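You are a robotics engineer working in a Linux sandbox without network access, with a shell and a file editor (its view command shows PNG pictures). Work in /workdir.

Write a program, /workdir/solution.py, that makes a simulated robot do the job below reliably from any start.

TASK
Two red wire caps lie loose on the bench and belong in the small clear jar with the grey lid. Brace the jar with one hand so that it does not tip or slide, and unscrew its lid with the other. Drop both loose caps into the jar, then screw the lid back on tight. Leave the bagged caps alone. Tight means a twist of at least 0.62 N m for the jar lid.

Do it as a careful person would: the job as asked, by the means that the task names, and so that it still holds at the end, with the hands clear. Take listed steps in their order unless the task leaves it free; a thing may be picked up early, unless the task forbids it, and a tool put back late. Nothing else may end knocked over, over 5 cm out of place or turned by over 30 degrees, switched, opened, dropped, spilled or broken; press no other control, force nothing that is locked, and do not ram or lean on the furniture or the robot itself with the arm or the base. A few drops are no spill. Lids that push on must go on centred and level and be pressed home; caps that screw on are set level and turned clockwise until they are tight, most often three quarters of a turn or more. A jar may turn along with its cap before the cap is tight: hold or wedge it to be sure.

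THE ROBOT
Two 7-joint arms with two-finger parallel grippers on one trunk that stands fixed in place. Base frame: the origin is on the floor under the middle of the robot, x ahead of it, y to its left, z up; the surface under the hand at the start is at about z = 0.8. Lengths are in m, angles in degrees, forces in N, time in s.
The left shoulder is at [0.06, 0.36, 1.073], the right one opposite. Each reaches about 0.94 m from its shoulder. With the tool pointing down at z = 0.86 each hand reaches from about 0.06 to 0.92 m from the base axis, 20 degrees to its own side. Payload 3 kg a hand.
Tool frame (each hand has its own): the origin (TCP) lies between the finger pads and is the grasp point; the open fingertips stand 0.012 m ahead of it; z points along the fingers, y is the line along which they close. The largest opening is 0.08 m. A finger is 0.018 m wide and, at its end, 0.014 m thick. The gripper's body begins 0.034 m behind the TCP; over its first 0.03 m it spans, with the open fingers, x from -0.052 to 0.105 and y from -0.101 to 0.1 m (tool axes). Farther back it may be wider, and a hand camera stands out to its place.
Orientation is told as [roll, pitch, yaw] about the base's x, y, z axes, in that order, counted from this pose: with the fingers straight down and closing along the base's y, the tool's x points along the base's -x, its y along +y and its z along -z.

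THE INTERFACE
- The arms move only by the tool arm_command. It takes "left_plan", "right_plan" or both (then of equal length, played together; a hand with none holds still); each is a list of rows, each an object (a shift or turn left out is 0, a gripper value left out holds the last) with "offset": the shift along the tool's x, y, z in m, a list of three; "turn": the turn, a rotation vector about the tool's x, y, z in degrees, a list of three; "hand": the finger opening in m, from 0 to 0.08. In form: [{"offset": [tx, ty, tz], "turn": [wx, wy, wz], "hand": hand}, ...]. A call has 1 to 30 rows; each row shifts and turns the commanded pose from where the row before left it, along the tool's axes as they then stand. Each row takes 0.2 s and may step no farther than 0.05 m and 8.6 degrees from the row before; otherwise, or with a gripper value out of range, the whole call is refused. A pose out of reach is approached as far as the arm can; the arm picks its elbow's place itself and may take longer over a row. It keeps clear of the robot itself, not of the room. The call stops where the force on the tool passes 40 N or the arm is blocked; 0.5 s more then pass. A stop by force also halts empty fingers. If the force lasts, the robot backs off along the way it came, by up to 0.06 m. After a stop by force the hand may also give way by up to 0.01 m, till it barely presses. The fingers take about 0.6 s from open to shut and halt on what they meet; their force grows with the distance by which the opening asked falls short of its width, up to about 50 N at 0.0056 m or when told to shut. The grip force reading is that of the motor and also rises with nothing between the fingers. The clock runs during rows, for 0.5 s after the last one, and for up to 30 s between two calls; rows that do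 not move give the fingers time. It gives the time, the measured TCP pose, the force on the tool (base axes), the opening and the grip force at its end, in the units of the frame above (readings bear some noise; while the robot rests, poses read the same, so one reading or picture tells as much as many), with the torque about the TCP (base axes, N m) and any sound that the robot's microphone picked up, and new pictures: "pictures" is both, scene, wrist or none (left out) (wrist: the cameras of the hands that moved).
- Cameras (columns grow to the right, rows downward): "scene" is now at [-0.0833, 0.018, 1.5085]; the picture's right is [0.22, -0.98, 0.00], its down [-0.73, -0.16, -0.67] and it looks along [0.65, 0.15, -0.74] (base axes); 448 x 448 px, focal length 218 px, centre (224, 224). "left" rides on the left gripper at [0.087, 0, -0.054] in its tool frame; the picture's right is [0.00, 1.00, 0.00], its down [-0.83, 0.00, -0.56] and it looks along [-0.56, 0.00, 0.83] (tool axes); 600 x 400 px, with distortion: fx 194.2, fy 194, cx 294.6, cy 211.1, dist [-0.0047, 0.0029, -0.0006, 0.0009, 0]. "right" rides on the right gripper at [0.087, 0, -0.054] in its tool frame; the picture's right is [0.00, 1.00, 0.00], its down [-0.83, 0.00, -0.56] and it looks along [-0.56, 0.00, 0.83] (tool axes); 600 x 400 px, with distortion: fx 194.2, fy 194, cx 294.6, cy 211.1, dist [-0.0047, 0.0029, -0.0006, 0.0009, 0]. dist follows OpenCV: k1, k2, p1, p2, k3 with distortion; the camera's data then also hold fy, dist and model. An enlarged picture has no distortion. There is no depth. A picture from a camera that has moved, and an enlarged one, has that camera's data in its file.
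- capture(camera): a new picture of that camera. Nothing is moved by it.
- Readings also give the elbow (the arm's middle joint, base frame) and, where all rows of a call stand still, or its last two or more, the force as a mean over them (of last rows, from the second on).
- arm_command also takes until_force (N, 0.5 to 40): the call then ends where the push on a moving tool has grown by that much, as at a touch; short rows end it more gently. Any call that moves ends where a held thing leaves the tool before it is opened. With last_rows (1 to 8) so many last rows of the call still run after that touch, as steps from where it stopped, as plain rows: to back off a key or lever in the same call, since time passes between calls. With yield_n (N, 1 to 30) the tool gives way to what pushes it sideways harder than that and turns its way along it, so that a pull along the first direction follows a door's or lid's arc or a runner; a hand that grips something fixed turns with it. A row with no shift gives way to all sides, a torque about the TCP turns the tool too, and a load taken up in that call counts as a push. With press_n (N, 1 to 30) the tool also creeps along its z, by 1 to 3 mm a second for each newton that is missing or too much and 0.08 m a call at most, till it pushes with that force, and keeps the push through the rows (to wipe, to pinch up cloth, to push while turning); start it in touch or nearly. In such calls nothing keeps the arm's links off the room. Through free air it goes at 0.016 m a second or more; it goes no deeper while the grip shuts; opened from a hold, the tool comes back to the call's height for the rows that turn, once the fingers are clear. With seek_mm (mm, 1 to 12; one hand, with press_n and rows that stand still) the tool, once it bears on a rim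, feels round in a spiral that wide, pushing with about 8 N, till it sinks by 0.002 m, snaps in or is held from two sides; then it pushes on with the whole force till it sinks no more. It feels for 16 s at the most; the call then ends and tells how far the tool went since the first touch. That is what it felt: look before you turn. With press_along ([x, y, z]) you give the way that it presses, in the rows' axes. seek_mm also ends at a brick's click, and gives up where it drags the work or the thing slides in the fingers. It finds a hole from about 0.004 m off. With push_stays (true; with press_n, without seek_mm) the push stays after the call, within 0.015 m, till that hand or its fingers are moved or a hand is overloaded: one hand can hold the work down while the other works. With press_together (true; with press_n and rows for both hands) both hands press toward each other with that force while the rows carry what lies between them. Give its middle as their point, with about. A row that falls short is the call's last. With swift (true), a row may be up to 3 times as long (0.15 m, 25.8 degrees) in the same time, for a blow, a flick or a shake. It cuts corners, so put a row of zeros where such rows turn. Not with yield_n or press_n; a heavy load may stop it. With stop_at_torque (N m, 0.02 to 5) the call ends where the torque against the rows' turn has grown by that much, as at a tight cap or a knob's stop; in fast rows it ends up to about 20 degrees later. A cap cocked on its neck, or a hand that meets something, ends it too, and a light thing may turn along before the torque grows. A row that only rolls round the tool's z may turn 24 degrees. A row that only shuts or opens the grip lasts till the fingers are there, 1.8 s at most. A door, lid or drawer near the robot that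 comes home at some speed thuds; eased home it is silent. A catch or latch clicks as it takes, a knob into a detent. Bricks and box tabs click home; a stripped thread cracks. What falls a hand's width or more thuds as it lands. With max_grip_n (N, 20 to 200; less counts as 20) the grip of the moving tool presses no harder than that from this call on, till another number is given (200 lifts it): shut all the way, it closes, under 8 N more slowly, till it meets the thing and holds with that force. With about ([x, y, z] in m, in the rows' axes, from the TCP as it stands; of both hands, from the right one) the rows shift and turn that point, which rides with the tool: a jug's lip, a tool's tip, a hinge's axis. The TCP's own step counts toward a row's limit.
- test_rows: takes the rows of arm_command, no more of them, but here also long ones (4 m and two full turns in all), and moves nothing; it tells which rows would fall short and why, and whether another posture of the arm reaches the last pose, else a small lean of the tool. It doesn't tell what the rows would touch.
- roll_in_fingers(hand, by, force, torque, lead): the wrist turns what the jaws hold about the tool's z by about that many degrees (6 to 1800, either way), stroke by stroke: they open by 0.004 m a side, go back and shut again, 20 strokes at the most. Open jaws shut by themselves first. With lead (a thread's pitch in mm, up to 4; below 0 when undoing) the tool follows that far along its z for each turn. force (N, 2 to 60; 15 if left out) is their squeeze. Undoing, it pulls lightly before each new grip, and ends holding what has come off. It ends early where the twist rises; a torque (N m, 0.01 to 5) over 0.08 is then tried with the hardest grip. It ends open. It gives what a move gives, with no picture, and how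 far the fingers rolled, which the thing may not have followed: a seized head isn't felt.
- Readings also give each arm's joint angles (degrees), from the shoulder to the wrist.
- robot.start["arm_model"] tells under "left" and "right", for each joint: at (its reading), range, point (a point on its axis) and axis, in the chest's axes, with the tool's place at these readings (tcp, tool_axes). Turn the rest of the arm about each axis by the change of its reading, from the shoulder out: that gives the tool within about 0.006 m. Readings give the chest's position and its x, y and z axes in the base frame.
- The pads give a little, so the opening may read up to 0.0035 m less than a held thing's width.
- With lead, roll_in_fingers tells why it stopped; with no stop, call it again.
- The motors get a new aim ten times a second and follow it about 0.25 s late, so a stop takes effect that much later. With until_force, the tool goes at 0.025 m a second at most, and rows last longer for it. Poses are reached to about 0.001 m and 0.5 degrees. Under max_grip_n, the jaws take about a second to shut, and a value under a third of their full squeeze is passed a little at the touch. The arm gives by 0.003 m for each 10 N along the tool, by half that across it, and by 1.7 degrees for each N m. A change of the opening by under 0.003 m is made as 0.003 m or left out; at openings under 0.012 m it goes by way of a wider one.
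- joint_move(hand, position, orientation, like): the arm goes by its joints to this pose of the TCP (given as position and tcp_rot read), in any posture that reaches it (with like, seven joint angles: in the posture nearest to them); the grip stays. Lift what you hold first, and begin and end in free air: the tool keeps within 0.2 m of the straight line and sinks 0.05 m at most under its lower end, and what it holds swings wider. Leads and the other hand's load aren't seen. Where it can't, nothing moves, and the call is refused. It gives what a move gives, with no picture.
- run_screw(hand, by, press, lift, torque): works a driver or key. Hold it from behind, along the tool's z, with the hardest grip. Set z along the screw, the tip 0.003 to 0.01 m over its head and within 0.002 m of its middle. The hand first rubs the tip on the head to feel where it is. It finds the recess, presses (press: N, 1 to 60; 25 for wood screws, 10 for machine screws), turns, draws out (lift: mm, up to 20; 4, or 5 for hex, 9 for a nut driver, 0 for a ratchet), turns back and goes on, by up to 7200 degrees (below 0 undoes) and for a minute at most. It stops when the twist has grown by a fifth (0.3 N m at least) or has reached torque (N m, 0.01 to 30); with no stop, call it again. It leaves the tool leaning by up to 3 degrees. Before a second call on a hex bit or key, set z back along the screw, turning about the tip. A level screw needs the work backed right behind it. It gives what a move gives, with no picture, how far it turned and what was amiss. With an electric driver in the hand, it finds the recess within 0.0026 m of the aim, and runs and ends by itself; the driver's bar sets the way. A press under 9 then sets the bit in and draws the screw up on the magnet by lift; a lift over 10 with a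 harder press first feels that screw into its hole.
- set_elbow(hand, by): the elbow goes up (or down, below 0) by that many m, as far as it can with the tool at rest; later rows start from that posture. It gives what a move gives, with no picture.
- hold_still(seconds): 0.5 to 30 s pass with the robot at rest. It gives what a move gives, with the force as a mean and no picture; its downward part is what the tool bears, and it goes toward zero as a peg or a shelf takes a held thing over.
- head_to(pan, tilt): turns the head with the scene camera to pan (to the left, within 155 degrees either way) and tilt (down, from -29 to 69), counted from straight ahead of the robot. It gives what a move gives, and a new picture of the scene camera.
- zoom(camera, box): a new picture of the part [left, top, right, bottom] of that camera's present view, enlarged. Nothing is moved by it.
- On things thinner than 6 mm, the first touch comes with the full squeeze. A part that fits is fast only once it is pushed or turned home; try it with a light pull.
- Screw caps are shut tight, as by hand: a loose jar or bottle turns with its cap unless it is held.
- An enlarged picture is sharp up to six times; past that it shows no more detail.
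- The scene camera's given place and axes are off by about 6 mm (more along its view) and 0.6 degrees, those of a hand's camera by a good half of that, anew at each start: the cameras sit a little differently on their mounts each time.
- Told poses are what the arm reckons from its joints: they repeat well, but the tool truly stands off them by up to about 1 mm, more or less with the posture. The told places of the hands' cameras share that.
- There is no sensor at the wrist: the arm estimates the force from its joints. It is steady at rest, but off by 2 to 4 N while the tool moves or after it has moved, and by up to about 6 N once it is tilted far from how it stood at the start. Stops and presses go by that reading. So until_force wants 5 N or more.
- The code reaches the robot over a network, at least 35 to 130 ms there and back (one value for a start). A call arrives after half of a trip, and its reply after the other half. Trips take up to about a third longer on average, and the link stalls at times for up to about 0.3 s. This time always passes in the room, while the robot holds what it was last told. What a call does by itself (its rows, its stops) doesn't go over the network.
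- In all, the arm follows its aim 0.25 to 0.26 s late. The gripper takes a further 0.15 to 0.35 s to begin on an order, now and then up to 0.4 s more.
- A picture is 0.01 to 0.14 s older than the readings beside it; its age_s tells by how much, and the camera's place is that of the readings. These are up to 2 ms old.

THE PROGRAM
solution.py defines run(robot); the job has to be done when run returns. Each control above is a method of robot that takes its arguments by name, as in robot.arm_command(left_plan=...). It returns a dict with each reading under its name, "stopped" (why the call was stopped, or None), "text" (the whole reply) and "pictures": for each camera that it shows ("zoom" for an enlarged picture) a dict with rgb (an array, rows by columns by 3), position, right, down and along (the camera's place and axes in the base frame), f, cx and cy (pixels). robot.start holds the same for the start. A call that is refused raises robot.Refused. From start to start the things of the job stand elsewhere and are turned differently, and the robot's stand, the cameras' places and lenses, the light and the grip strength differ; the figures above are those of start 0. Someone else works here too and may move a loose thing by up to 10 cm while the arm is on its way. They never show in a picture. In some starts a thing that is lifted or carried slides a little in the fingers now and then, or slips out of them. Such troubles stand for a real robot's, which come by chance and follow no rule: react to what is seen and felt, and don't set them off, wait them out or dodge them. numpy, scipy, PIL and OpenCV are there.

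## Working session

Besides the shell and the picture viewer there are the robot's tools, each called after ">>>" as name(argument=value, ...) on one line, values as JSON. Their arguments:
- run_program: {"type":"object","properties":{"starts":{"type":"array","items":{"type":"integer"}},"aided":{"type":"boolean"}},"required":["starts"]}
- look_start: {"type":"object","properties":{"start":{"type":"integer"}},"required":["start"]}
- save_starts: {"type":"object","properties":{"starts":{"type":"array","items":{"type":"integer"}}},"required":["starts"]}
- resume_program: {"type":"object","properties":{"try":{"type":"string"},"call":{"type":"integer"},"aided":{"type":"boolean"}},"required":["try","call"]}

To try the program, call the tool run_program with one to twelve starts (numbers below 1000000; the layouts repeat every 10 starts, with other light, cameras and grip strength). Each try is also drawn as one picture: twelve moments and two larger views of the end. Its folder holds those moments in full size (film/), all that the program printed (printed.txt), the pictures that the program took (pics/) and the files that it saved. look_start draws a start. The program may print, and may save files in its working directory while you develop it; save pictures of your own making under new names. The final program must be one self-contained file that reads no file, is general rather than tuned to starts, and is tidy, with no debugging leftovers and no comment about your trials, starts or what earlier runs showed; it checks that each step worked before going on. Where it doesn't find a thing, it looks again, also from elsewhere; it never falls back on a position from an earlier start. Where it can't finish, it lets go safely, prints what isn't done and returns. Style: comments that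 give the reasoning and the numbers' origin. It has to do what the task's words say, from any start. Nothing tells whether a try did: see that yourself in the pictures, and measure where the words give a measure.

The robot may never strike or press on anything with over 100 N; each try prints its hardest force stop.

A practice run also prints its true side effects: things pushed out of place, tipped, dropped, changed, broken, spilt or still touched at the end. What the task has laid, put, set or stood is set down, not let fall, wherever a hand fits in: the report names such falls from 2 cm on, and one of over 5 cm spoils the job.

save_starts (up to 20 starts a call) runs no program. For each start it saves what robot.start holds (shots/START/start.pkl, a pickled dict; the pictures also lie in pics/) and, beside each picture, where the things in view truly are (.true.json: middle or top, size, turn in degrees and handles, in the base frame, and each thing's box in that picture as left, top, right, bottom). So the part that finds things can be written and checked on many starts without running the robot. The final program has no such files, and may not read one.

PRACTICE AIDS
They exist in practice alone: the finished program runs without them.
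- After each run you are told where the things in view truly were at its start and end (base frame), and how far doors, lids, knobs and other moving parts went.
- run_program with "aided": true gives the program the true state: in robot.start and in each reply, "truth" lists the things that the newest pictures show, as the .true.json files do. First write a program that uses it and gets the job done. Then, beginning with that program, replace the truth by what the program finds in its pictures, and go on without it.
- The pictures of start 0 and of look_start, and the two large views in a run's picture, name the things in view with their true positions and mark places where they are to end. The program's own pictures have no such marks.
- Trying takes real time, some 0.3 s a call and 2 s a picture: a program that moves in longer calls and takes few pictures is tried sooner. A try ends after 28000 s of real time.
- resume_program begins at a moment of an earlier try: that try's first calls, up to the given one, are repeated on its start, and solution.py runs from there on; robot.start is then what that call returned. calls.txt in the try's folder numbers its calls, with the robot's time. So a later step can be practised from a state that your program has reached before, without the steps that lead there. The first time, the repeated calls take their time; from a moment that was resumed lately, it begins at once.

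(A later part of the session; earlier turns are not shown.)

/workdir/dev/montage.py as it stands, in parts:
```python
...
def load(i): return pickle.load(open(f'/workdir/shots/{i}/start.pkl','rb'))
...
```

View /workdir/dev/m_left.png

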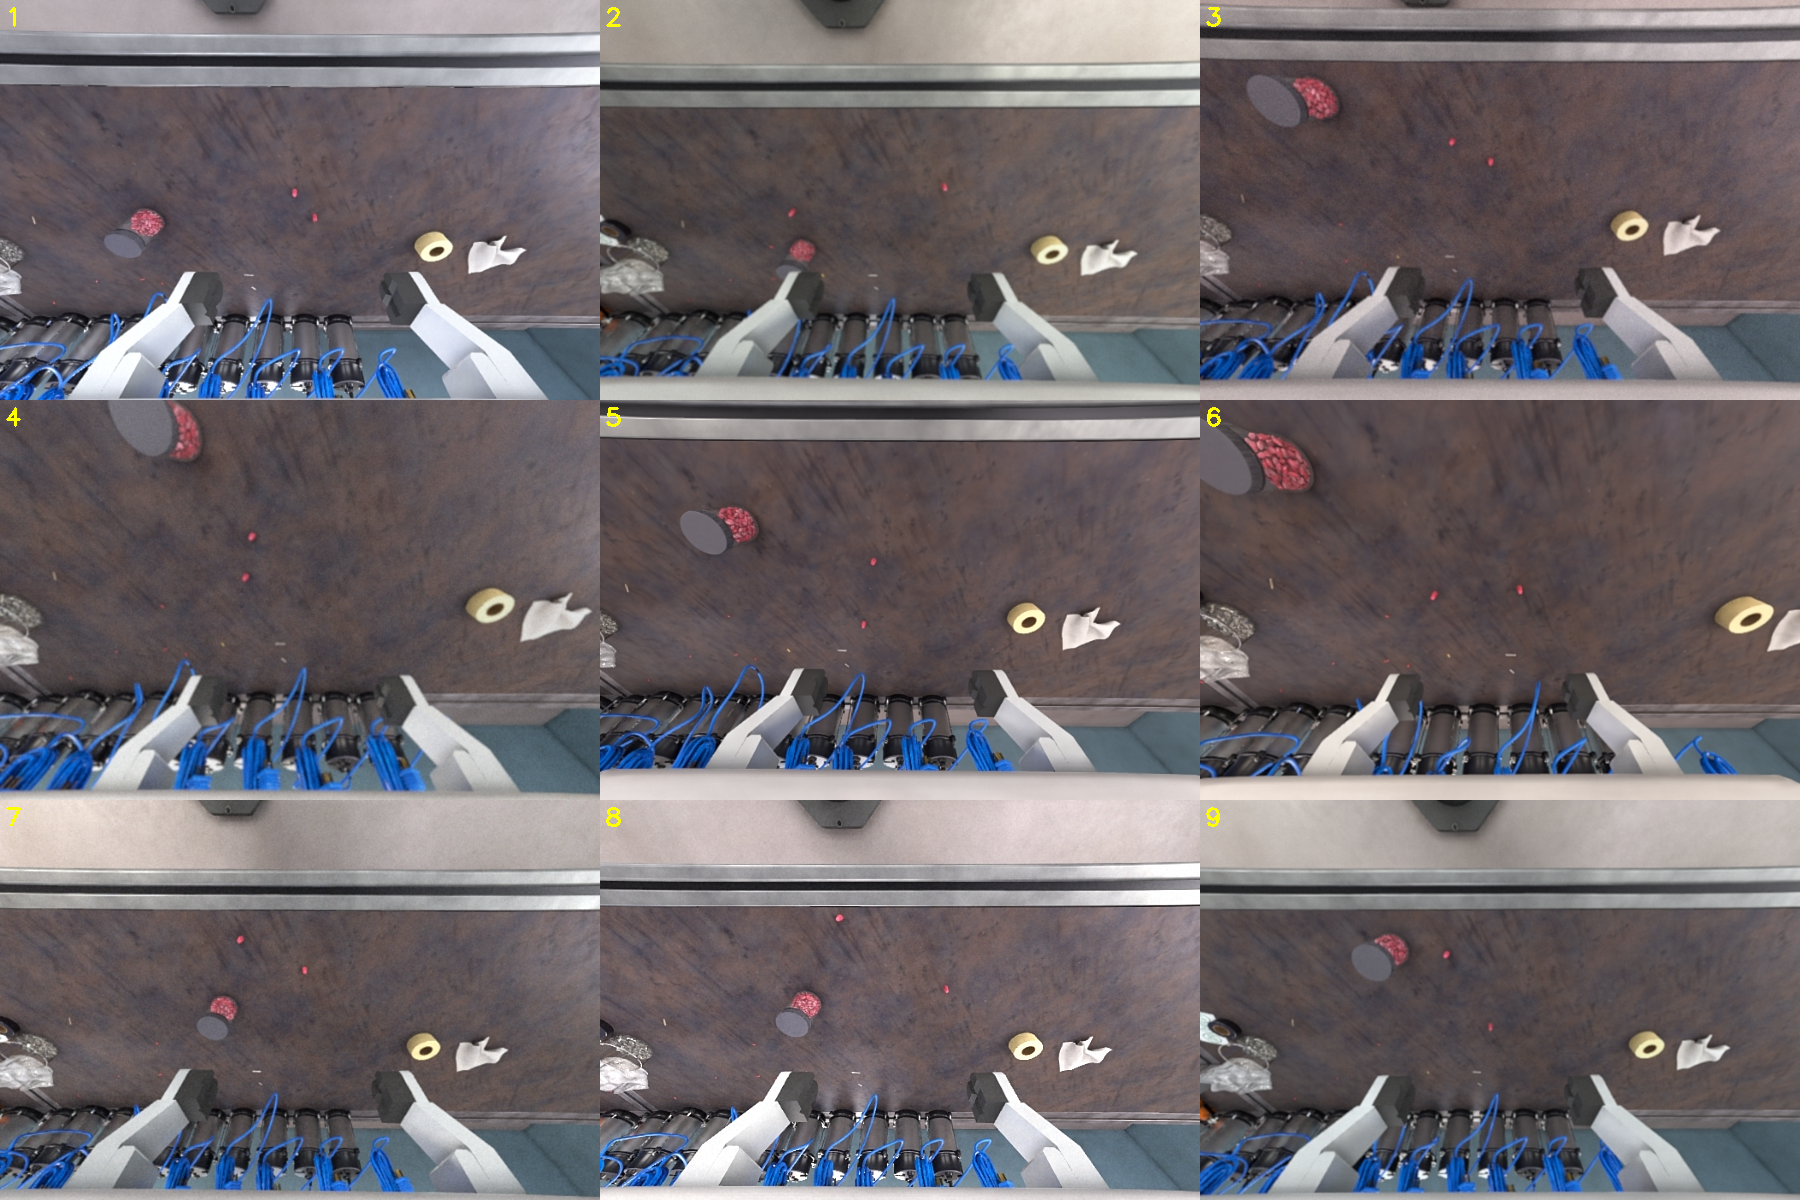

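View /workdir/dev/m_right.png

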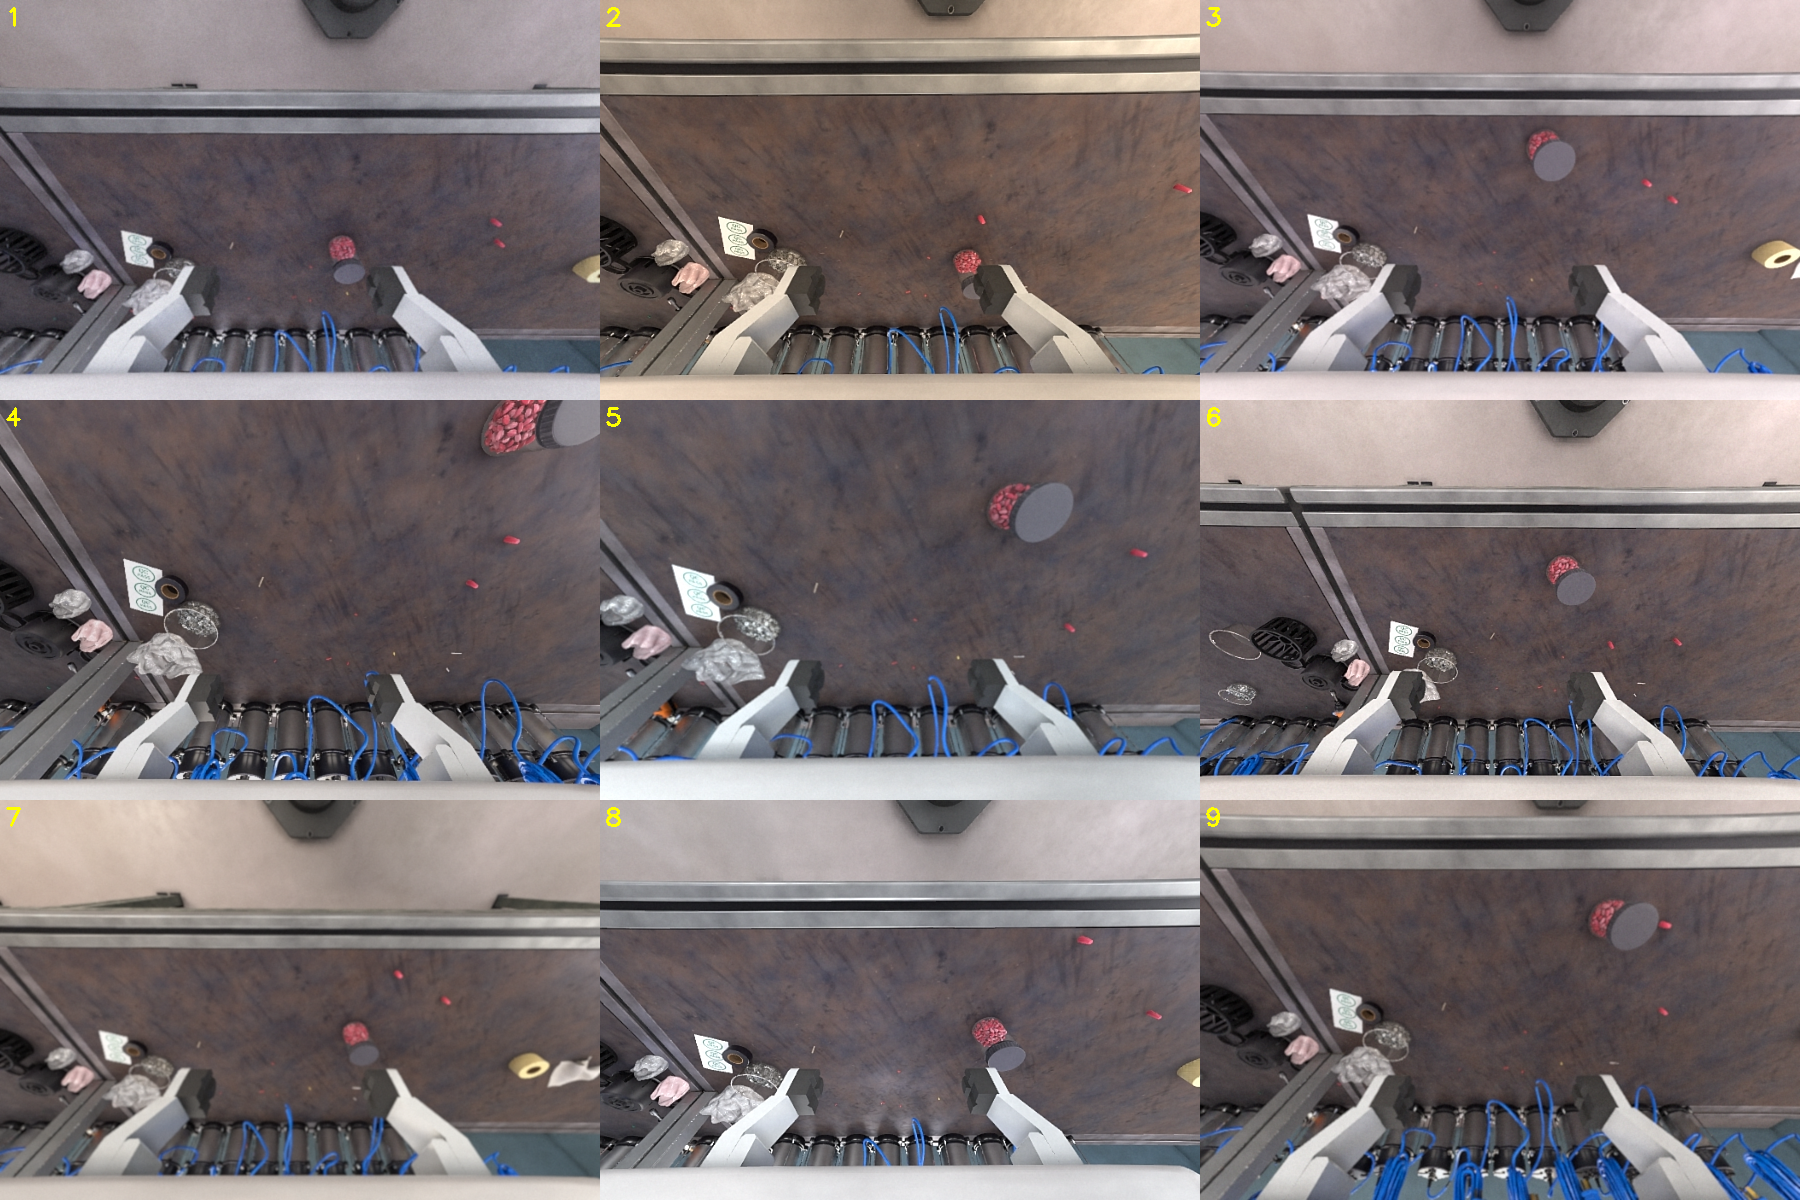

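View /workdir/dev/m_scene.png

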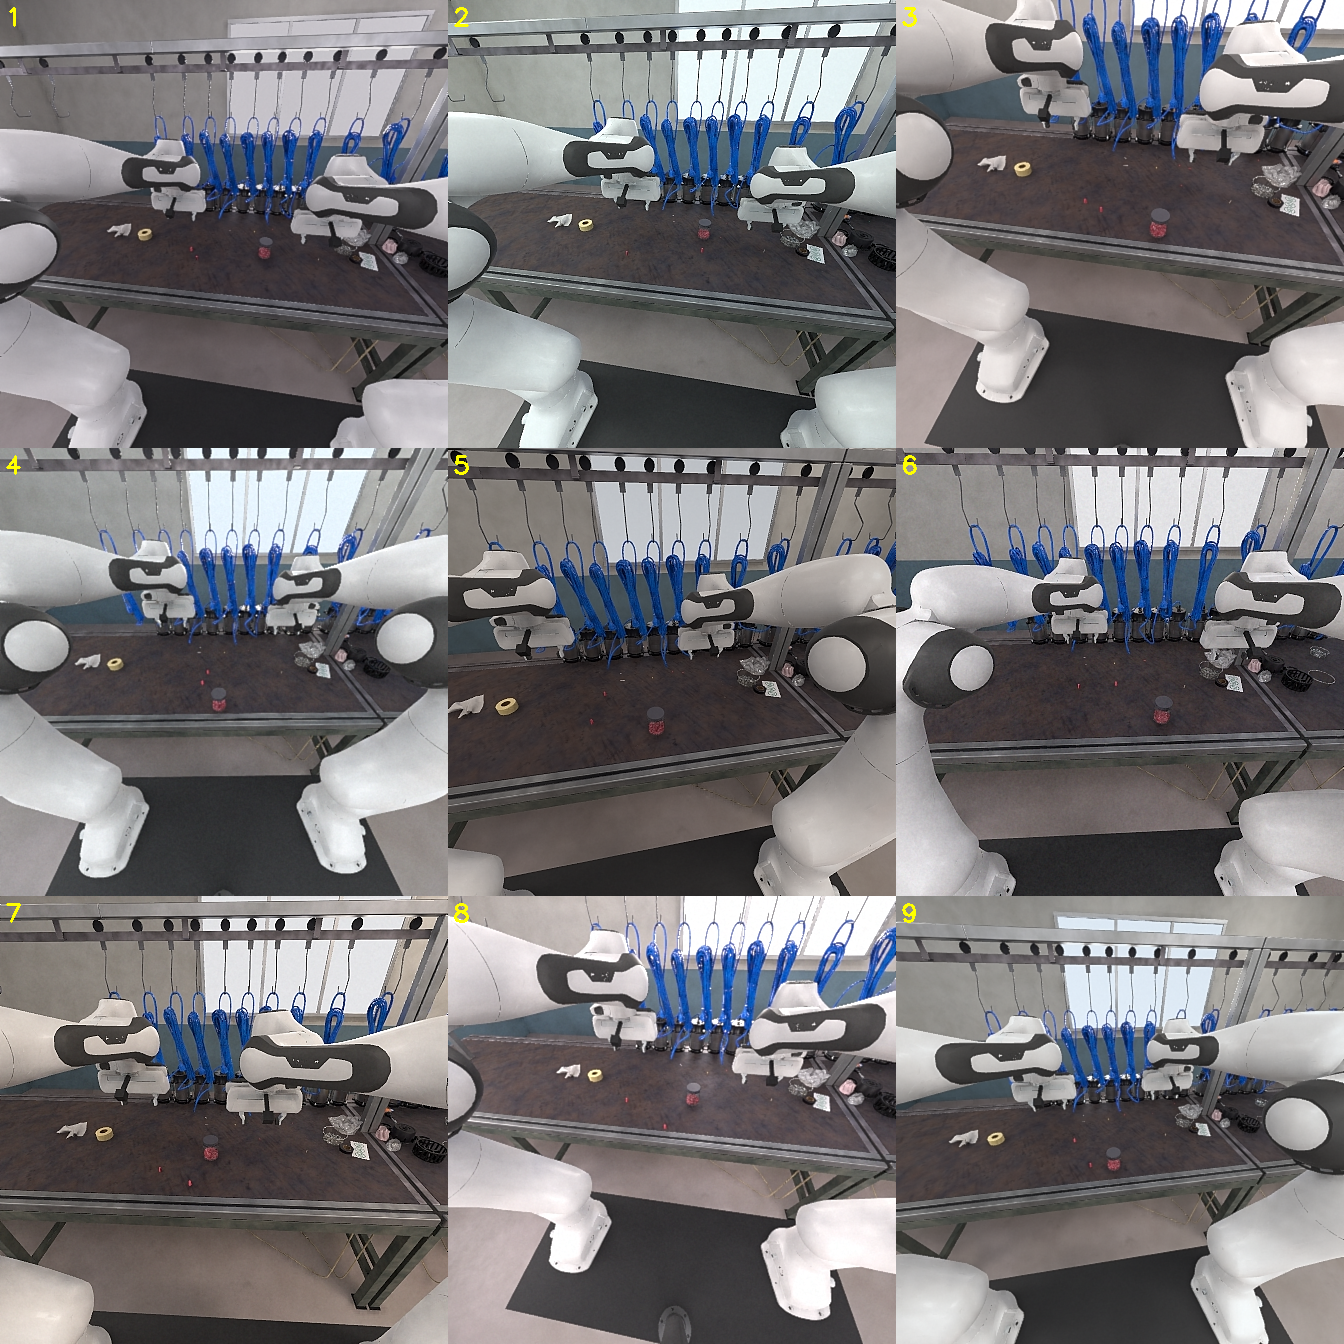

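```bash
cd /workdir; cat > dev/lib.py <<'E'
import numpy as np, cv2, pickle, time
from scipy.spatial.transform import Rotation as Rot
np.set_printoptions(precision=4,suppress=True,linewidth=160)
R0=np.diag([-1.,1.,-1.])
UP=np.array([0,0,1.])
def rpy2R(r): return Rot.from_euler('xyz',r,degrees=True).as_matrix()@R0
def R2rpy(R):
    import warnings
    with warnings.catch_warnings():
        warnings.simplefilter('ignore')
        return Rot.from_matrix(R@R0).as_euler('xyz',degrees=True)
def rz(a): return Rot.from_euler('z',a,degrees=True).as_matrix()
def dirv(a): return np.array([np.cos(np.radians(a)),np.sin(np.radians(a)),0.])
def side_R(az,tilt):
    t=np.radians(tilt); z=dirv(az)*np.cos(t)-UP*np.sin(t); x=dirv(az)*np.sin(t)+UP*np.cos(t)
    return np.column_stack([x,np.cross(z,x),z])
def down_R(yaw,lean=0):
    return rz(yaw)@Rot.from_euler('y',-lean,degrees=True).as_matrix()@R0
class Arm:
    def __init__(s,m,chest):
        s.at=np.array(m['at']); s.rng=np.array(m['range']); s.pt=np.array(m['point'])+chest; s.ax=np.array(m['axis'])
        s.ax/=np.linalg.norm(s.ax,axis=1)[:,None]
        s.tcp=np.array(m['tcp'])+chest; s.R=np.array(m['tool_axes']).T
    def fk(s,q):
        R=np.eye(3); t=np.zeros(3); P=[];A=[]
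        Rs=Rot.from_rotvec(s.ax*np.radians(q-s.at)[:,None]).as_matrix()
        for i in range(7):
            P.append(R@s.pt[i]+t); A.append(R@s.ax[i])
            t=t+R@(s.pt[i]-Rs[i]@s.pt[i]); R=R@Rs[i]
        return R@s.tcp+t,R@s.R,np.array(P),np.array(A)
    def ik(s,p,R,q0,margin=5,it=80,center=0.05):
        q=np.array(q0,float); lo=s.rng[:,0]+margin; hi=s.rng[:,1]-margin; mid=(lo+hi)/2; half=(hi-lo)/2
        for k in range(it):
            pp,RR,P,A=s.fk(q)
            e=np.r_[p-pp,0.3*Rot.from_matrix(R@RR.T).as_rotvec()]
            J=np.vstack([np.cross(A,pp-P).T,0.3*A.T])
            Ji=J.T@np.linalg.inv(J@J.T+1e-4*np.eye(6))
            g=-center*((q-mid)/half)**5 if k<it-15 else np.zeros(7)
            dq=Ji@e+(np.eye(7)-Ji@J)@g
            dq*=min(1,0.3/(np.abs(dq).max()+1e-9))
            q=np.clip(q+np.degrees(dq),lo,hi)
        pp,RR,P,A=s.fk(q)
        return q,np.linalg.norm(np.r_[p-pp,0.3*Rot.from_matrix(R@RR.T).as_rotvec()])
class Bot:
    def __init__(s,robot):
        s.r=robot; s.s=robot.start
        if 'arm_model' in robot.start:
            s.arm={h:Arm(robot.start['arm_model'][h],np.array(robot.start['chest position'])) for h in('left','right')}
    def pose(s,h): return np.array(s.s[h+'_position']),rpy2R(s.s[h+'_tcp_rot'])
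    def q(s,h): return np.array(s.s[h+'_joint angles'])
    def rows(s,h,p,R=None,step=0.045,turn=8.0,hand=None,frm=None):
        p0,Ra=frm if frm is not None else s.pose(h); R=Ra if R is None else R
        w=Rot.from_matrix(Ra.T@R).as_rotvec(); d=np.array(p)-p0
        n=max(1,int(np.ceil(np.linalg.norm(d)/step)),int(np.ceil(np.degrees(np.linalg.norm(w))/turn)))
        out=[]
        for i in range(n):
            Ri=Ra@Rot.from_rotvec(w*i/n).as_matrix()
            row={'offset':(Ri.T@d/n).tolist(),'turn':np.degrees(w/n).tolist()}
            if hand is not None: row['hand']=hand
            out.append(row)
        return out
    def cmd(s,h,rows,**k):
        for i in range(0,len(rows),30):
            s.s=s.r.arm_command(**{h+'_plan':rows[i:i+30]},**k)
            if s.s['stopped']: print('STOP',h,s.s['stopped']); break
        return s.s
    def move(s,h,p,R=None,step=0.045,turn=8.0,hand=None,**k):
        R=s.pose(h)[1] if R is None else R
        s.cmd(h,s.rows(h,p,R,step,turn,hand),**k)
        pp,RR=s.pose(h)
        print('move',h,np.array(p),'err mm',(pp-p)*1000,'deg %.2f'%np.degrees(Rot.from_matrix(RR.T@R).magnitude()),'q',s.q(h),'F',s.s[h+'_force'],s.extra())
        return s.s
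    def extra(s,r=None):
        r=r or s.s
        return [l for l in r['text'].split('\n') if not l.startswith(('left_','right_','time_s','chest','head pan'))]
    def jmove(s,h,p,R,like=None):
        k={} if like is None else {'like':[float(x) for x in like]}
        s.s=s.r.joint_move(hand=h,position=[float(x) for x in p],orientation=R2rpy(R).tolist(),**k)
        pp,RR=s.pose(h)
        print('jmove',h,np.array(p),'err mm',(pp-p)*1000,'deg %.2f'%np.degrees(Rot.from_matrix(RR.T@R).magnitude()),'q',s.q(h),s.extra())
E
cat > dev/t1.py <<'E'
from lib import *
s=pickle.load(open('/workdir/shots/0/start.pkl','rb'))
A={h:Arm(s['arm_model'][h],np.array(s['chest position'])) for h in('left','right')}
rng=np.random.default_rng(0)
for jar in [(0.663,-0.162),(0.763,-0.117),(0.465,0.017),(0.56,-0.21)]:
  for az in (-90,-75,-60,-45,-30):
    best=None
    for k in range(6):
        q0=A['left'].at+rng.normal(0,1,7)*[30,20,30,20,90,10,60]
        q,e=A['left'].ik(np.array([*jar,0.855]),side_R(az,0),q0,it=60)
        P=A['left'].fk(q)[2]
        if e<1e-3:
            m=np.min(np.minimum(q-A['left'].rng[:,0],A['left'].rng[:,1]-q))
            sc=min(m,25)+100*min(P[4,2]-0.85,0.05)
            if best is None or sc>best[0]: best=(sc,q.round(0),P[3],P[4],m)
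    print(jar,az,best[1:] if best else None)
E
cd dev; time python3 t1.py
```

```text
(0.663, -0.162) -90 (array([ 3., 70., 41., 77., 82., 48., 35.]), array([0.3754, 0.2908, 1.1212]), array([0.6123, 0.045 , 0.9269]), np.float64(28.73592209142251))
(0.663, -0.162) -75 (array([ 28.,  56.,   7.,  86., 128.,  60.,  25.]), array([0.3275, 0.2084, 1.1826]), array([0.5729, 0.0282, 0.9345]), np.float64(36.42714448143778))
(0.663, -0.162) -60 (array([  8.,  61.,  35.,  88., 138.,  44.,  -1.]), array([0.3583, 0.2679, 1.1683]), array([0.5611, 0.0182, 0.943 ]), np.float64(26.26900378108303))
(0.663, -0.162) -45 (array([  2.,  66.,  45.,  90., 158.,  47., -26.]), array([0.3692, 0.2892, 1.1502]), array([0.5441, 0.0118, 0.934 ]), np.float64(5.7163543655648255))
(0.663, -0.162) -30 (array([  67.,   57.,  -28.,   90., -154.,   49.,    7.]), array([0.2145, 0.0946, 1.1838]), array([ 0.4786, -0.0674,  0.9424]), np.float64(9.973310117533941))
(0.763, -0.117) -90 (array([17., 78., 13., 47., 91., 66., 52.]), array([0.3656, 0.2459, 1.0588]), array([0.6934, 0.09  , 0.9089]), np.float64(20.77944031557209))
(0.763, -0.117) -75 (array([ 21.,  68.,   9.,  65., 114.,  57.,  38.]), array([0.3579, 0.2342, 1.1178]), array([0.6572, 0.069 , 0.9244]), np.float64(31.376996459686623))
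(0.763, -0.117) -60 (array([ 18.,  64.,  17.,  71., 131.,  46.,  21.]), array([0.3558, 0.2388, 1.1392]), array([0.6325, 0.0467, 0.9373]), np.float64(33.342182712816424))
(0.763, -0.117) -45 (array([  6.,  70.,  39.,  72., 147.,  37., -10.]), array([0.3722, 0.278 , 1.1219]), array([0.6279, 0.0406, 0.9415]), np.float64(17.402580046374595))
(0.763, -0.117) -30 (array([  64.,   71.,  -42.,   73., -157.,   39.,   22.]), array([0.2474, 0.0964, 1.1176]), array([ 0.5671, -0.0424,  0.9364]), np.float64(6.695352688938584))
(0.465, 0.017) -90 (array([-23.,  43.,  42., 133.,  95.,  62.,   8.]), array([0.3217, 0.4127, 1.2608]), array([0.4521, 0.224 , 0.942 ]), np.float64(41.04988952536834))
(0.465, 0.017) -75 (array([ -7.,  34.,  28., 140., 120.,  72.,   0.]), array([0.2993, 0.3511, 1.2948]), array([0.4109, 0.2168, 0.943 ]), np.float64(34.21268628218124))
(0.465, 0.017) -60 (array([-24.,  42.,  46., 143., 136.,  66., -17.]), array([0.3158, 0.4105, 1.2694]), array([0.3839, 0.2092, 0.9391]), np.float64(28.359429666127454))
(0.465, 0.017) -45 (array([-19.,  41.,  45., 148., 156.,  77., -25.]), array([0.3162, 0.3863, 1.2735]), array([0.3447, 0.1894, 0.9349]), np.float64(8.072930343612512))
(0.465, 0.017) -30 (array([-40.,  74.,  58., 148., 155.,  79., -59.]), array([0.3457, 0.5112, 1.1193]), array([0.3234, 0.1857, 0.9006]), np.float64(9.277291497021878))
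(0.56, -0.21) -90 (array([ 3., 66., 46., 91., 95., 43., 20.]), array([0.3678, 0.284 , 1.1509]), array([ 0.5305, -0.003 ,  0.9379]), np.float64(33.349290611899875))
(0.56, -0.21) -75 (array([ 32.,  49.,  12.,  99., 138.,  59.,  14.]), array([0.3002, 0.1923, 1.2171]), array([ 0.4859, -0.0155,  0.9404]), np.float64(26.110665648496536))
(0.56, -0.21) -60 (array([  3.,  64.,  48.,  99., 147.,  46., -22.]), array([0.3648, 0.2841, 1.1618]), array([ 0.4855, -0.014 ,  0.9364]), np.float64(16.646165164238454))
(0.56, -0.21) -45 (array([ -76.,  -77.,  120.,   99., -153.,   45.,   43.]), array([0.0545, 0.0349, 1.1038]), array([ 0.3708, -0.1065,  0.9188]), np.float64(11.104993270404918))
(0.56, -0.21) -30 (array([  64.,   48.,  -12.,  101., -149.,   58.,   -8.]), array([0.2007, 0.1063, 1.2227]), array([ 0.3868, -0.096 ,  0.9422]), np.float64(15.143479469301695))
real	0m1.685s
user	0m1.642s
sys	0m0.107s
```

```bash
cd /workdir; cat > dev/e1.py <<'E'
def run(robot):
    b=Bot(robot)
    print([k for k in robot.start.keys()])
    jar=np.array([0.663,-0.162,0.0])
    # close look at the jar
    b.move('right',jar+[-0.0,0,0.97],down_R(0),pictures='wrist')
    r=robot.zoom(camera='right',box=[195,100,395,300]); print(r['text'][-300:], {k:(v if k!='rgb' else v.shape) for k,v in r['pictures']['zoom'].items()})
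    b.move('right',[0.5,-0.4,1.1],down_R(0))
    # left hand side on to the scene camera
    cam=robot.start['pictures']['scene']
    p=np.array([0.5,0.0,1.15]); los=p-cam['position']; los/=np.linalg.norm(los)
    z=np.cross(los,UP); z/=np.linalg.norm(z); x=np.cross(z,los); R=np.column_stack([x,np.cross(z,x),z])
    q,e=b.arm['left'].ik(p,R,[0,30,30,120,90,60,0]); print(q,e)
    b.jmove('left',p,R,q)
    def zoom_at(pt,half):
        d=pt-cam['position']; u=cam['cx']+cam['f']*d@cam['right']/(d@cam['along']); v=cam['cy']+cam['f']*d@cam['down']/(d@cam['along'])
        return robot.zoom(camera='scene',box=[int(u-half),int(v-half),int(u+half),int(v+half)])
    r=zoom_at(p-0.05*z+0.02*x,40); 
    pickle.dump((b.s,r),open('side.pkl','wb'))
    zoom_at(p-0.12*z,75)
    # seen along its x
    R2=R@rz(90); b.move('left',p,R2)
    r=zoom_at(p-0.05*z,45)
    pickle.dump((b.s,r),open('front.pkl','wb'))
    b.move('left',p,R)
    # the jar from the side
    R=side_R(-70,0); pp=jar+[0,0,0.93]-dirv(-70)*0.16
    q,e=b.arm['left'].ik(pp,R,b.q('left')); print(q,e)
    b.move('left',pp,R,pictures='both')
    robot.zoom(camera='left',box=[195,100,395,300])
E
cat dev/lib.py dev/e1.py > solution.py
```

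```text
(no output)
```

>>> run_program(starts=[0], aided=true)

```text
start 0: the program ran to its end; ended at 17 s after 11 calls; force stops 0; side effects: none; picture: runs/002_start0/film.png
truly, at the start (base frame, m): plastic jar middle [0.663, -0.162, 0.849], turned 78.0 degrees; wire cap middle [0.544, 0.478, 0.811], turned -49.0 degrees; wire cap middle [0.747, 0.234, 0.811], turned 141.0 degrees; jar lid middle [0.663, -0.162, 0.894], turned 78.0 degrees
truly, at the end (base frame, m): plastic jar middle [0.663, -0.162, 0.849], turned 78.0 degrees; wire cap middle [0.747, 0.234, 0.811], turned 141.0 degrees; jar lid middle [0.663, -0.162, 0.894], turned 78.0 degrees; sleeve snip middle [0.855, -0.096, 0.801], turned -114.0 degrees; sleeve snip middle [0.992, 0.036, 0.801], turned -160.0 degrees; tape roll middle [0.782, -0.52, 0.81], turned 90.0 degrees
['stopped', 'text', 'time_s', 'left_position', 'left_tcp_rot', 'left_force', 'left_wrist_torque', 'left_opening', 'left_grasp_force', 'left_joint angles', 'left_elbow', 'right_position', 'right_tcp_rot', 'right_force', 'right_wrist_torque', 'right_opening', 'right_grasp_force', 'right_joint angles', 'right_elbow', 'chest position', 'chest axes', 'head pan, tilt', 'truth', 'pictures', 'arm_model']
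move right [ 0.663 -0.162  0.97 ] err mm [ 0.1 -0.6  0.8] deg 0.22 q [ 10.3  21.    8.6 105.6  -3.7  53.9  20.5] F [-0.7, 1.5, 0.1] ["right joints allow a turn about the tool's z of: [100.0, -260.0]"]
1.97 times; it has an f, cx and cy of its own {'position': array([ 0.5757, -0.1613,  1.0243]), 'right': array([-0.002,  1.   ,  0.001]), 'down': array([0.8284, 0.001 , 0.56  ]), 'along': array([ 0.56  ,  0.0019, -0.8284]), 'f': 382.9, 'cx': 299.5, 'cy': 219.5, 'age_s': 0.043, 'rgb': (396, 600, 3)}
move right [ 0.5 -0.4  1.1] err mm [-1.4  0.  -1.1] deg 0.25 q [ -2.5 -19.9  -2.6 135.6  -0.8  64.2  -4.6] F [-0.3, 1.4, -1.5] ["right joints allow a turn about the tool's z of: [130.0, -250.0]"]
[-11.076   -4.1589  32.0674 133.7378 104.2393  76.875   80.0714] 5.506109912061527e-16
jmove left [0.5  0.   1.15] err mm [-0.2  0.2  0.5] deg 0.05 q [ -6.1  -4.   27.1 133.7 104.   76.6  80.1] []
move left [0.5  0.   1.15] err mm [-0.2  0.2  0. ] deg 0.14 q [ -5.3  -3.9  26.4 133.7 103.9  76.6 -10. ] F [1.4, 0.8, -5.0] ["left joints allow a turn about the tool's z of: [190.0, -120.0]"]
move left [0.5  0.   1.15] err mm [-0.3 -0.  -0.2] deg 0.23 q [ -3.4  -3.8  24.5 133.8 104.   76.5  80. ] F [0.9, 0.5, -5.5] ["left joints allow a turn about the tool's z of: [280.0, -30.0]"]
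[ -4.8797  33.5329  29.3147 120.2306 121.9075  60.027   15.2173] 3.6687990279010826e-16
move left [ 0.6083 -0.0116  0.93  ] err mm [0.8232 0.6492 1.6   ] deg 0.36 q [ -3.2  32.8  27.5 120.4 122.7  60.7  15.4] F [0.8, 0.6, -4.0] ["left joints allow a turn about the tool's z of: [230.0, -110.0]"]
```

```bash
cd /workdir; ls runs/002_start0 runs/002_start0/*/; cat runs/002_start0/calls.txt | cut -c1-200
```

```text
runs/002_start0:
calls.txt
film
film.png
front.pkl
pics
printed.txt
side.pkl
solution.py

runs/002_start0/film/:
00_0s.png
01_0s.png
02_8s.png
03_8s.png
04_8s.png
05_14s.png
06_14s.png
07_17s.png
08_17s.png
09_17s.png
10_17s.png
11_17s.png

runs/002_start0/pics/:
000_left.json
000_left.png
000_right.json
000_right.png
000_scene.json
000_scene.png
001_right.json
001_right.png
002_zoom.json
002_zoom.png
006_zoom.json
006_zoom.png
007_zoom.json
007_zoom.png
009_zoom.json
009_zoom.png
012_left.json
012_left.png
012_scene.json
012_scene.png
013_zoom.json
013_zoom.png
1 1.8 s arm_command
2 1.9 s zoom
3 4.2 s arm_command
4 7.5 s joint_move
5 7.7 s zoom
6 7.8 s zoom
7 10.9 s arm_command
8 11.0 s zoom
9 14.1 s arm_command
10 16.7 s arm_command
11 16.9 s zoom
```

View /workdir/runs/002_start0/film.png

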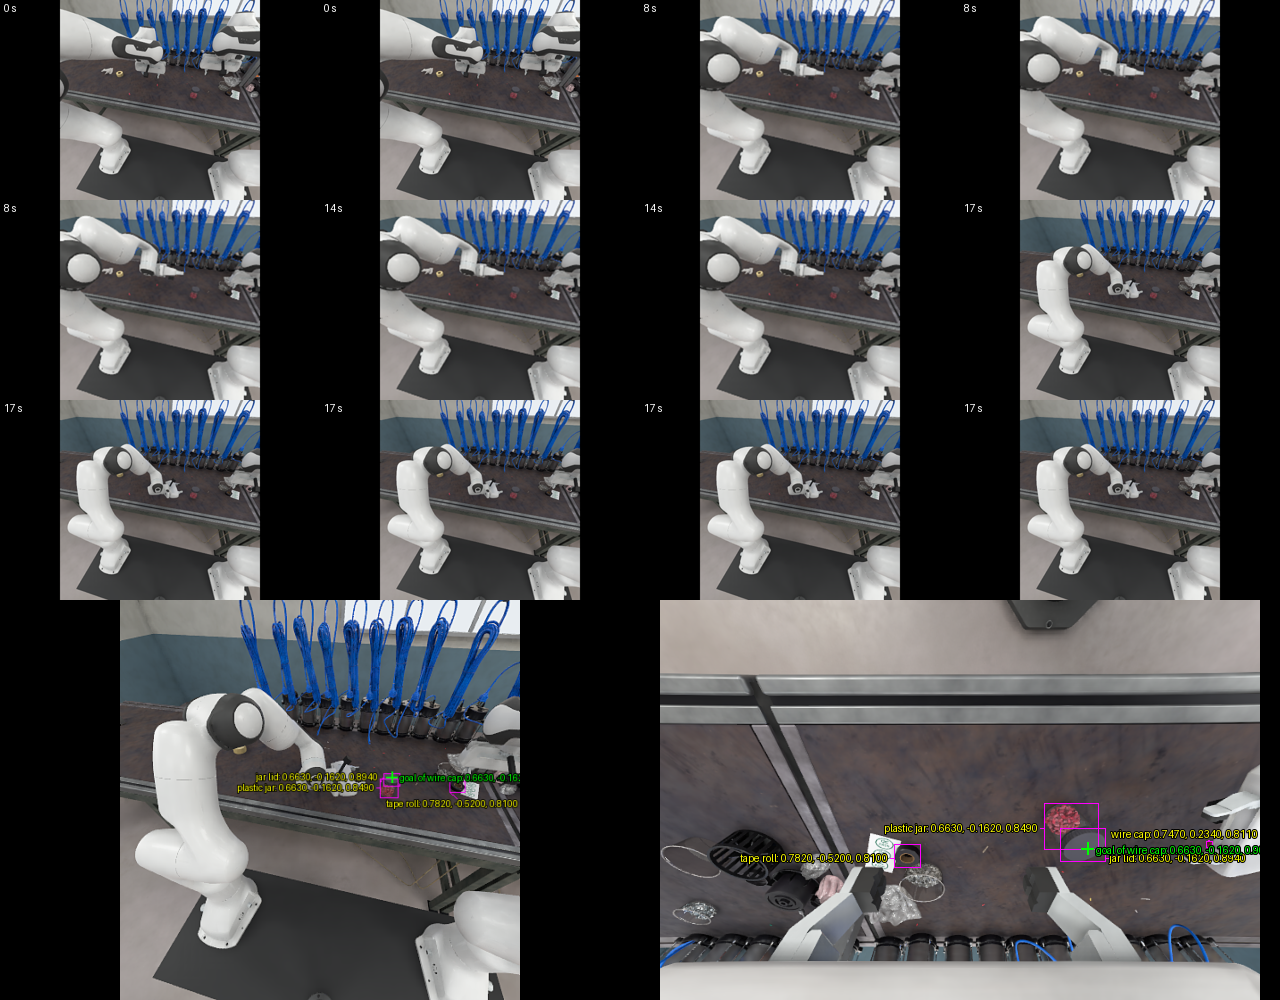

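```bash
cd /workdir; cat > dev/mont.py <<'E'
import sys,numpy as np,cv2,os
out=sys.argv[1]; nc=int(sys.argv[2]); H=int(sys.argv[3]); ims=[]
for f in sys.argv[4:]:
    im=cv2.imread(f); s=H/im.shape[0]; im=cv2.resize(im,None,fx=s,fy=s,interpolation=cv2.INTER_AREA if s<1 else cv2.INTER_CUBIC)[:H]
    cv2.putText(im,'/'.join(f.split('/')[-3::2])[:-4],(4,14),0,0.45,(0,255,255),1); ims.append(im)
rows=[np.hstack(ims[k:k+nc]) for k in range(0,len(ims),nc)]; W=max(r.shape[1] for r in rows)
cv2.imwrite(out,np.vstack([np.pad(r,((0,0),(0,W-r.shape[1]),(0,0))) for r in rows]))
E
cat > dev/t2.py <<'E'
from lib import *
for n in('side','front'):
    s,r=pickle.load(open(f'/workdir/runs/002_start0/{n}.pkl','rb'))
    z=r['pictures']['zoom']; im=cv2.resize(z['rgb'][...,::-1],None,fx=2,fy=2,interpolation=cv2.INTER_CUBIC)
    p=np.array(s['left_position']);R=rpy2R(s['left_tcp_rot'])
    def pr(t):
        d=p+R@np.array(t)-z['position']; return tuple(int(2*a) for a in(z['cx']+z['f']*d@z['right']/(d@z['along']),z['cy']+z['f']*d@z['down']/(d@z['along'])))
    for a in np.arange(-0.1,0.121,0.02):
        for c in np.arange(-0.16,0.021,0.02):
            t=(a,0,c) if n=='side' else (0,a,c)
            cv2.circle(im,pr(t),3 if abs(a)<1e-6 or abs(c)<1e-6 else 2,(0,0,255) if abs(a)<1e-6 or abs(c)<1e-6 else (0,255,0),-1)
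    cv2.imwrite(f'/workdir/dev/{n}.png',im)
E
cd dev; python3 t2.py; cd ..; python3 dev/mont.py dev/o.png 2 800 dev/side.png dev/front.png;  R=runs/002_start0/pics; python3 dev/mont.py dev/o2.png 2 500 $R/001_right.png $R/002_zoom.png $R/012_left.png $R/013_zoom.png
```

```text
(no output)
```

View /workdir/dev/o.png

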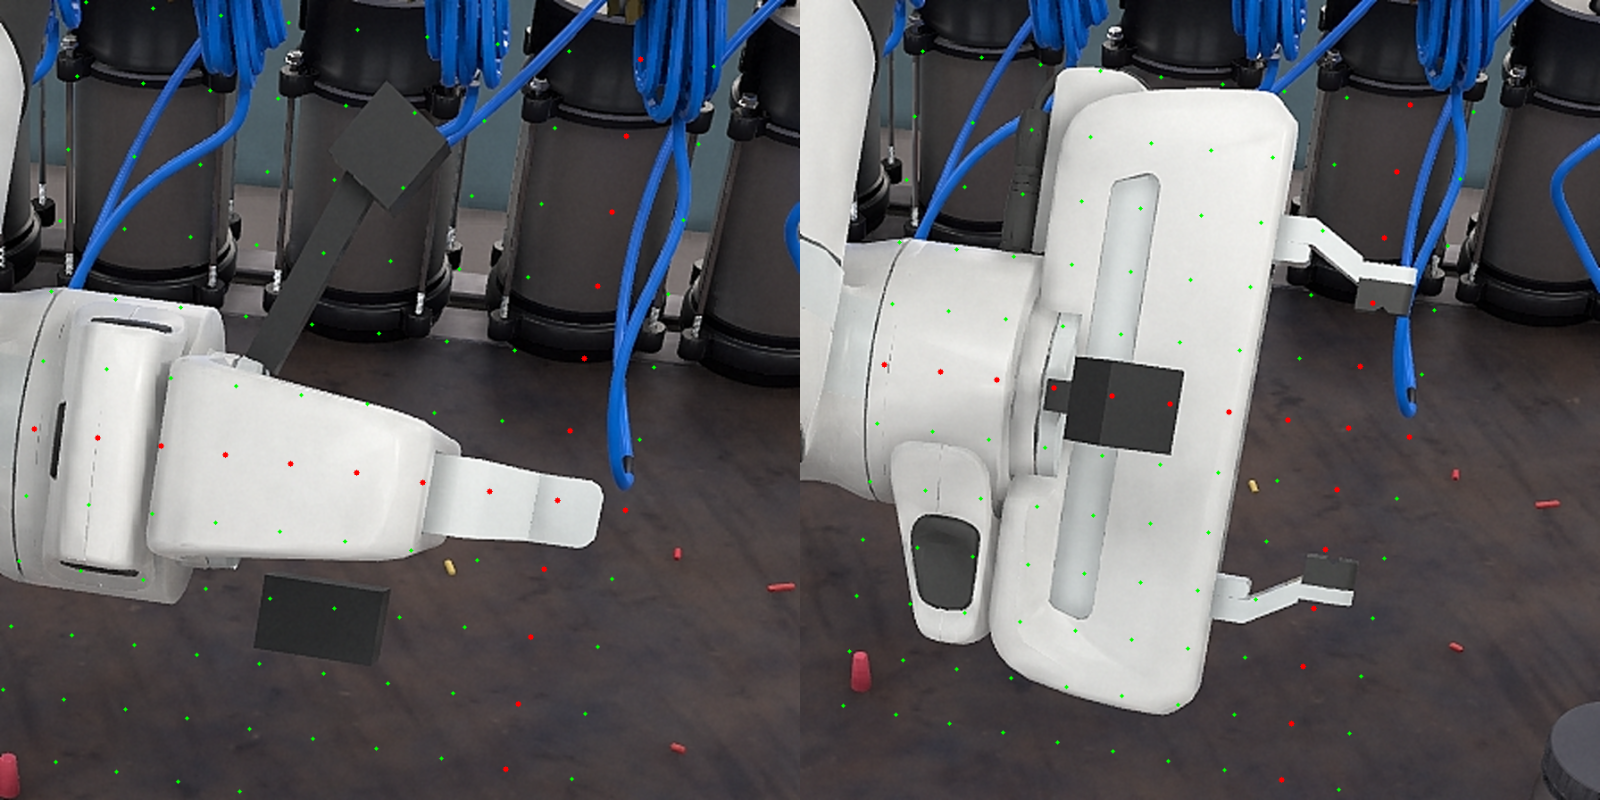

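View /workdir/dev/o2.png

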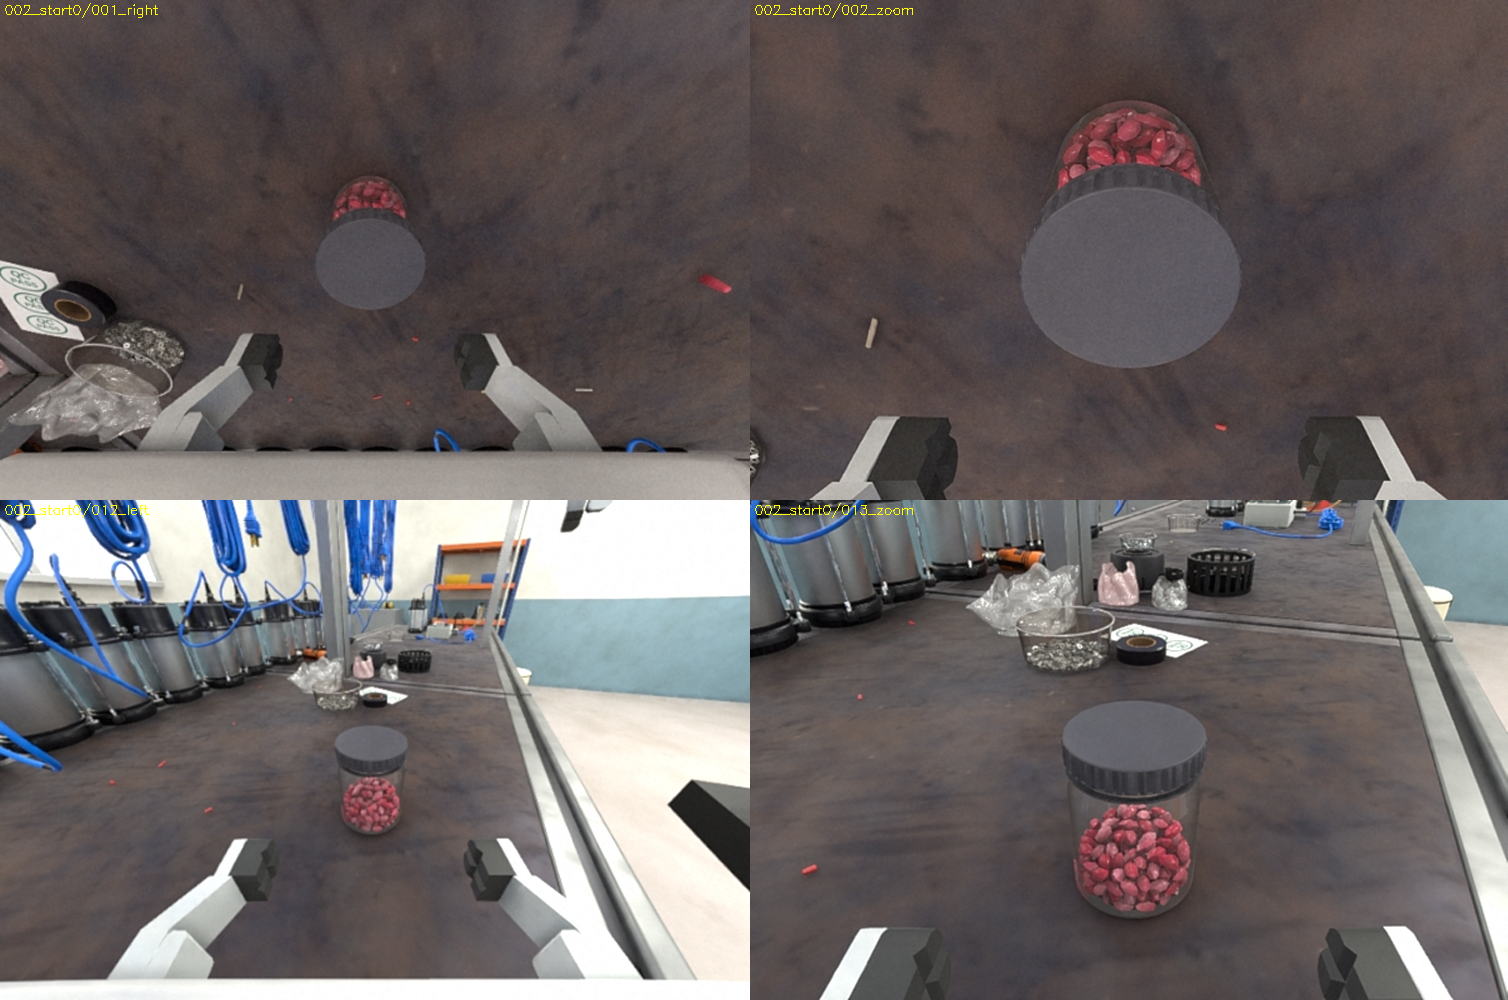

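```bash
cd /workdir; cat > dev/e2.py <<'E'
def run(robot):
    b=Bot(robot)
    jar=np.array([0.663,-0.162,0.0])
    b.move('right',[0.55,-0.35,1.1],down_R(0))
    cam=robot.start['pictures']['scene']
    p=np.array([0.5,0.0,1.15]); los=p-cam['position']; los/=np.linalg.norm(los)
    z=np.cross(los,UP); z/=np.linalg.norm(z); x=los; R=np.column_stack([x,np.cross(z,x),z])
    q,e=b.arm['left'].ik(p,R,[0,0,30,130,100,76,170-360]); print(q,e)
    b.jmove('left',p,R,q)
    def zoom_at(pt,half):
        d=pt-cam['position']; u=cam['cx']+cam['f']*d@cam['right']/(d@cam['along']); v=cam['cy']+cam['f']*d@cam['down']/(d@cam['along'])
        return robot.zoom(camera='scene',box=[int(u-half),int(v-half),int(u+half),int(v+half)])
    r=zoom_at(p-0.05*z,45)
    pickle.dump((b.s,r),open('front.pkl','wb'))
    az=-70; R=side_R(az,5); pp=jar+[0,0,0.98]-dirv(az)*0.12
    q,e=b.arm['left'].ik(pp,R,[-3,32,27,120,122,60,15]); print(q,e)
    b.jmove('left',pp,R,q)
    b.move('left',jar+[0,0,0.858]-dirv(az)*0.10,R,step=0.02,pictures='wrist')
    b.move('left',jar+[0,0,0.858]-dirv(az)*0.006,R,step=0.01,pictures='wrist')
    b.cmd('left',[{'hand':0.0}],pictures='both'); print(b.s['text']); print(b.s['truth'])
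    b.move('right',jar+[0,0,1.02]+dirv(az)*0.06,down_R(az+180,25),pictures='both')
    for lean in (0,10,20,30,40):
        Rl=down_R(az+180,lean); pl=jar+[0,0,0.903]
        def long(frm,p,R): 
            return {'offset':(frm[1].T@(p-frm[0])).tolist(),'turn':np.degrees(Rot.from_matrix(frm[1].T@R).as_rotvec()).tolist()}
        pa=jar+[0,0,0.96]+dirv(az)*0.04
        for sg in (1,-1):
            rows=[long(b.pose('right'),pa,Rl),long((pa,Rl),pl,Rl)]
            rows+=[{'turn':(Rl.T@UP*sg*8).tolist()}]*11
            r=robot.test_rows(right_plan=rows); print(lean,sg,b.extra(r) if 'text' in r else r)
E
cat dev/lib.py dev/e2.py > solution.py
```

```text
(no output)
```

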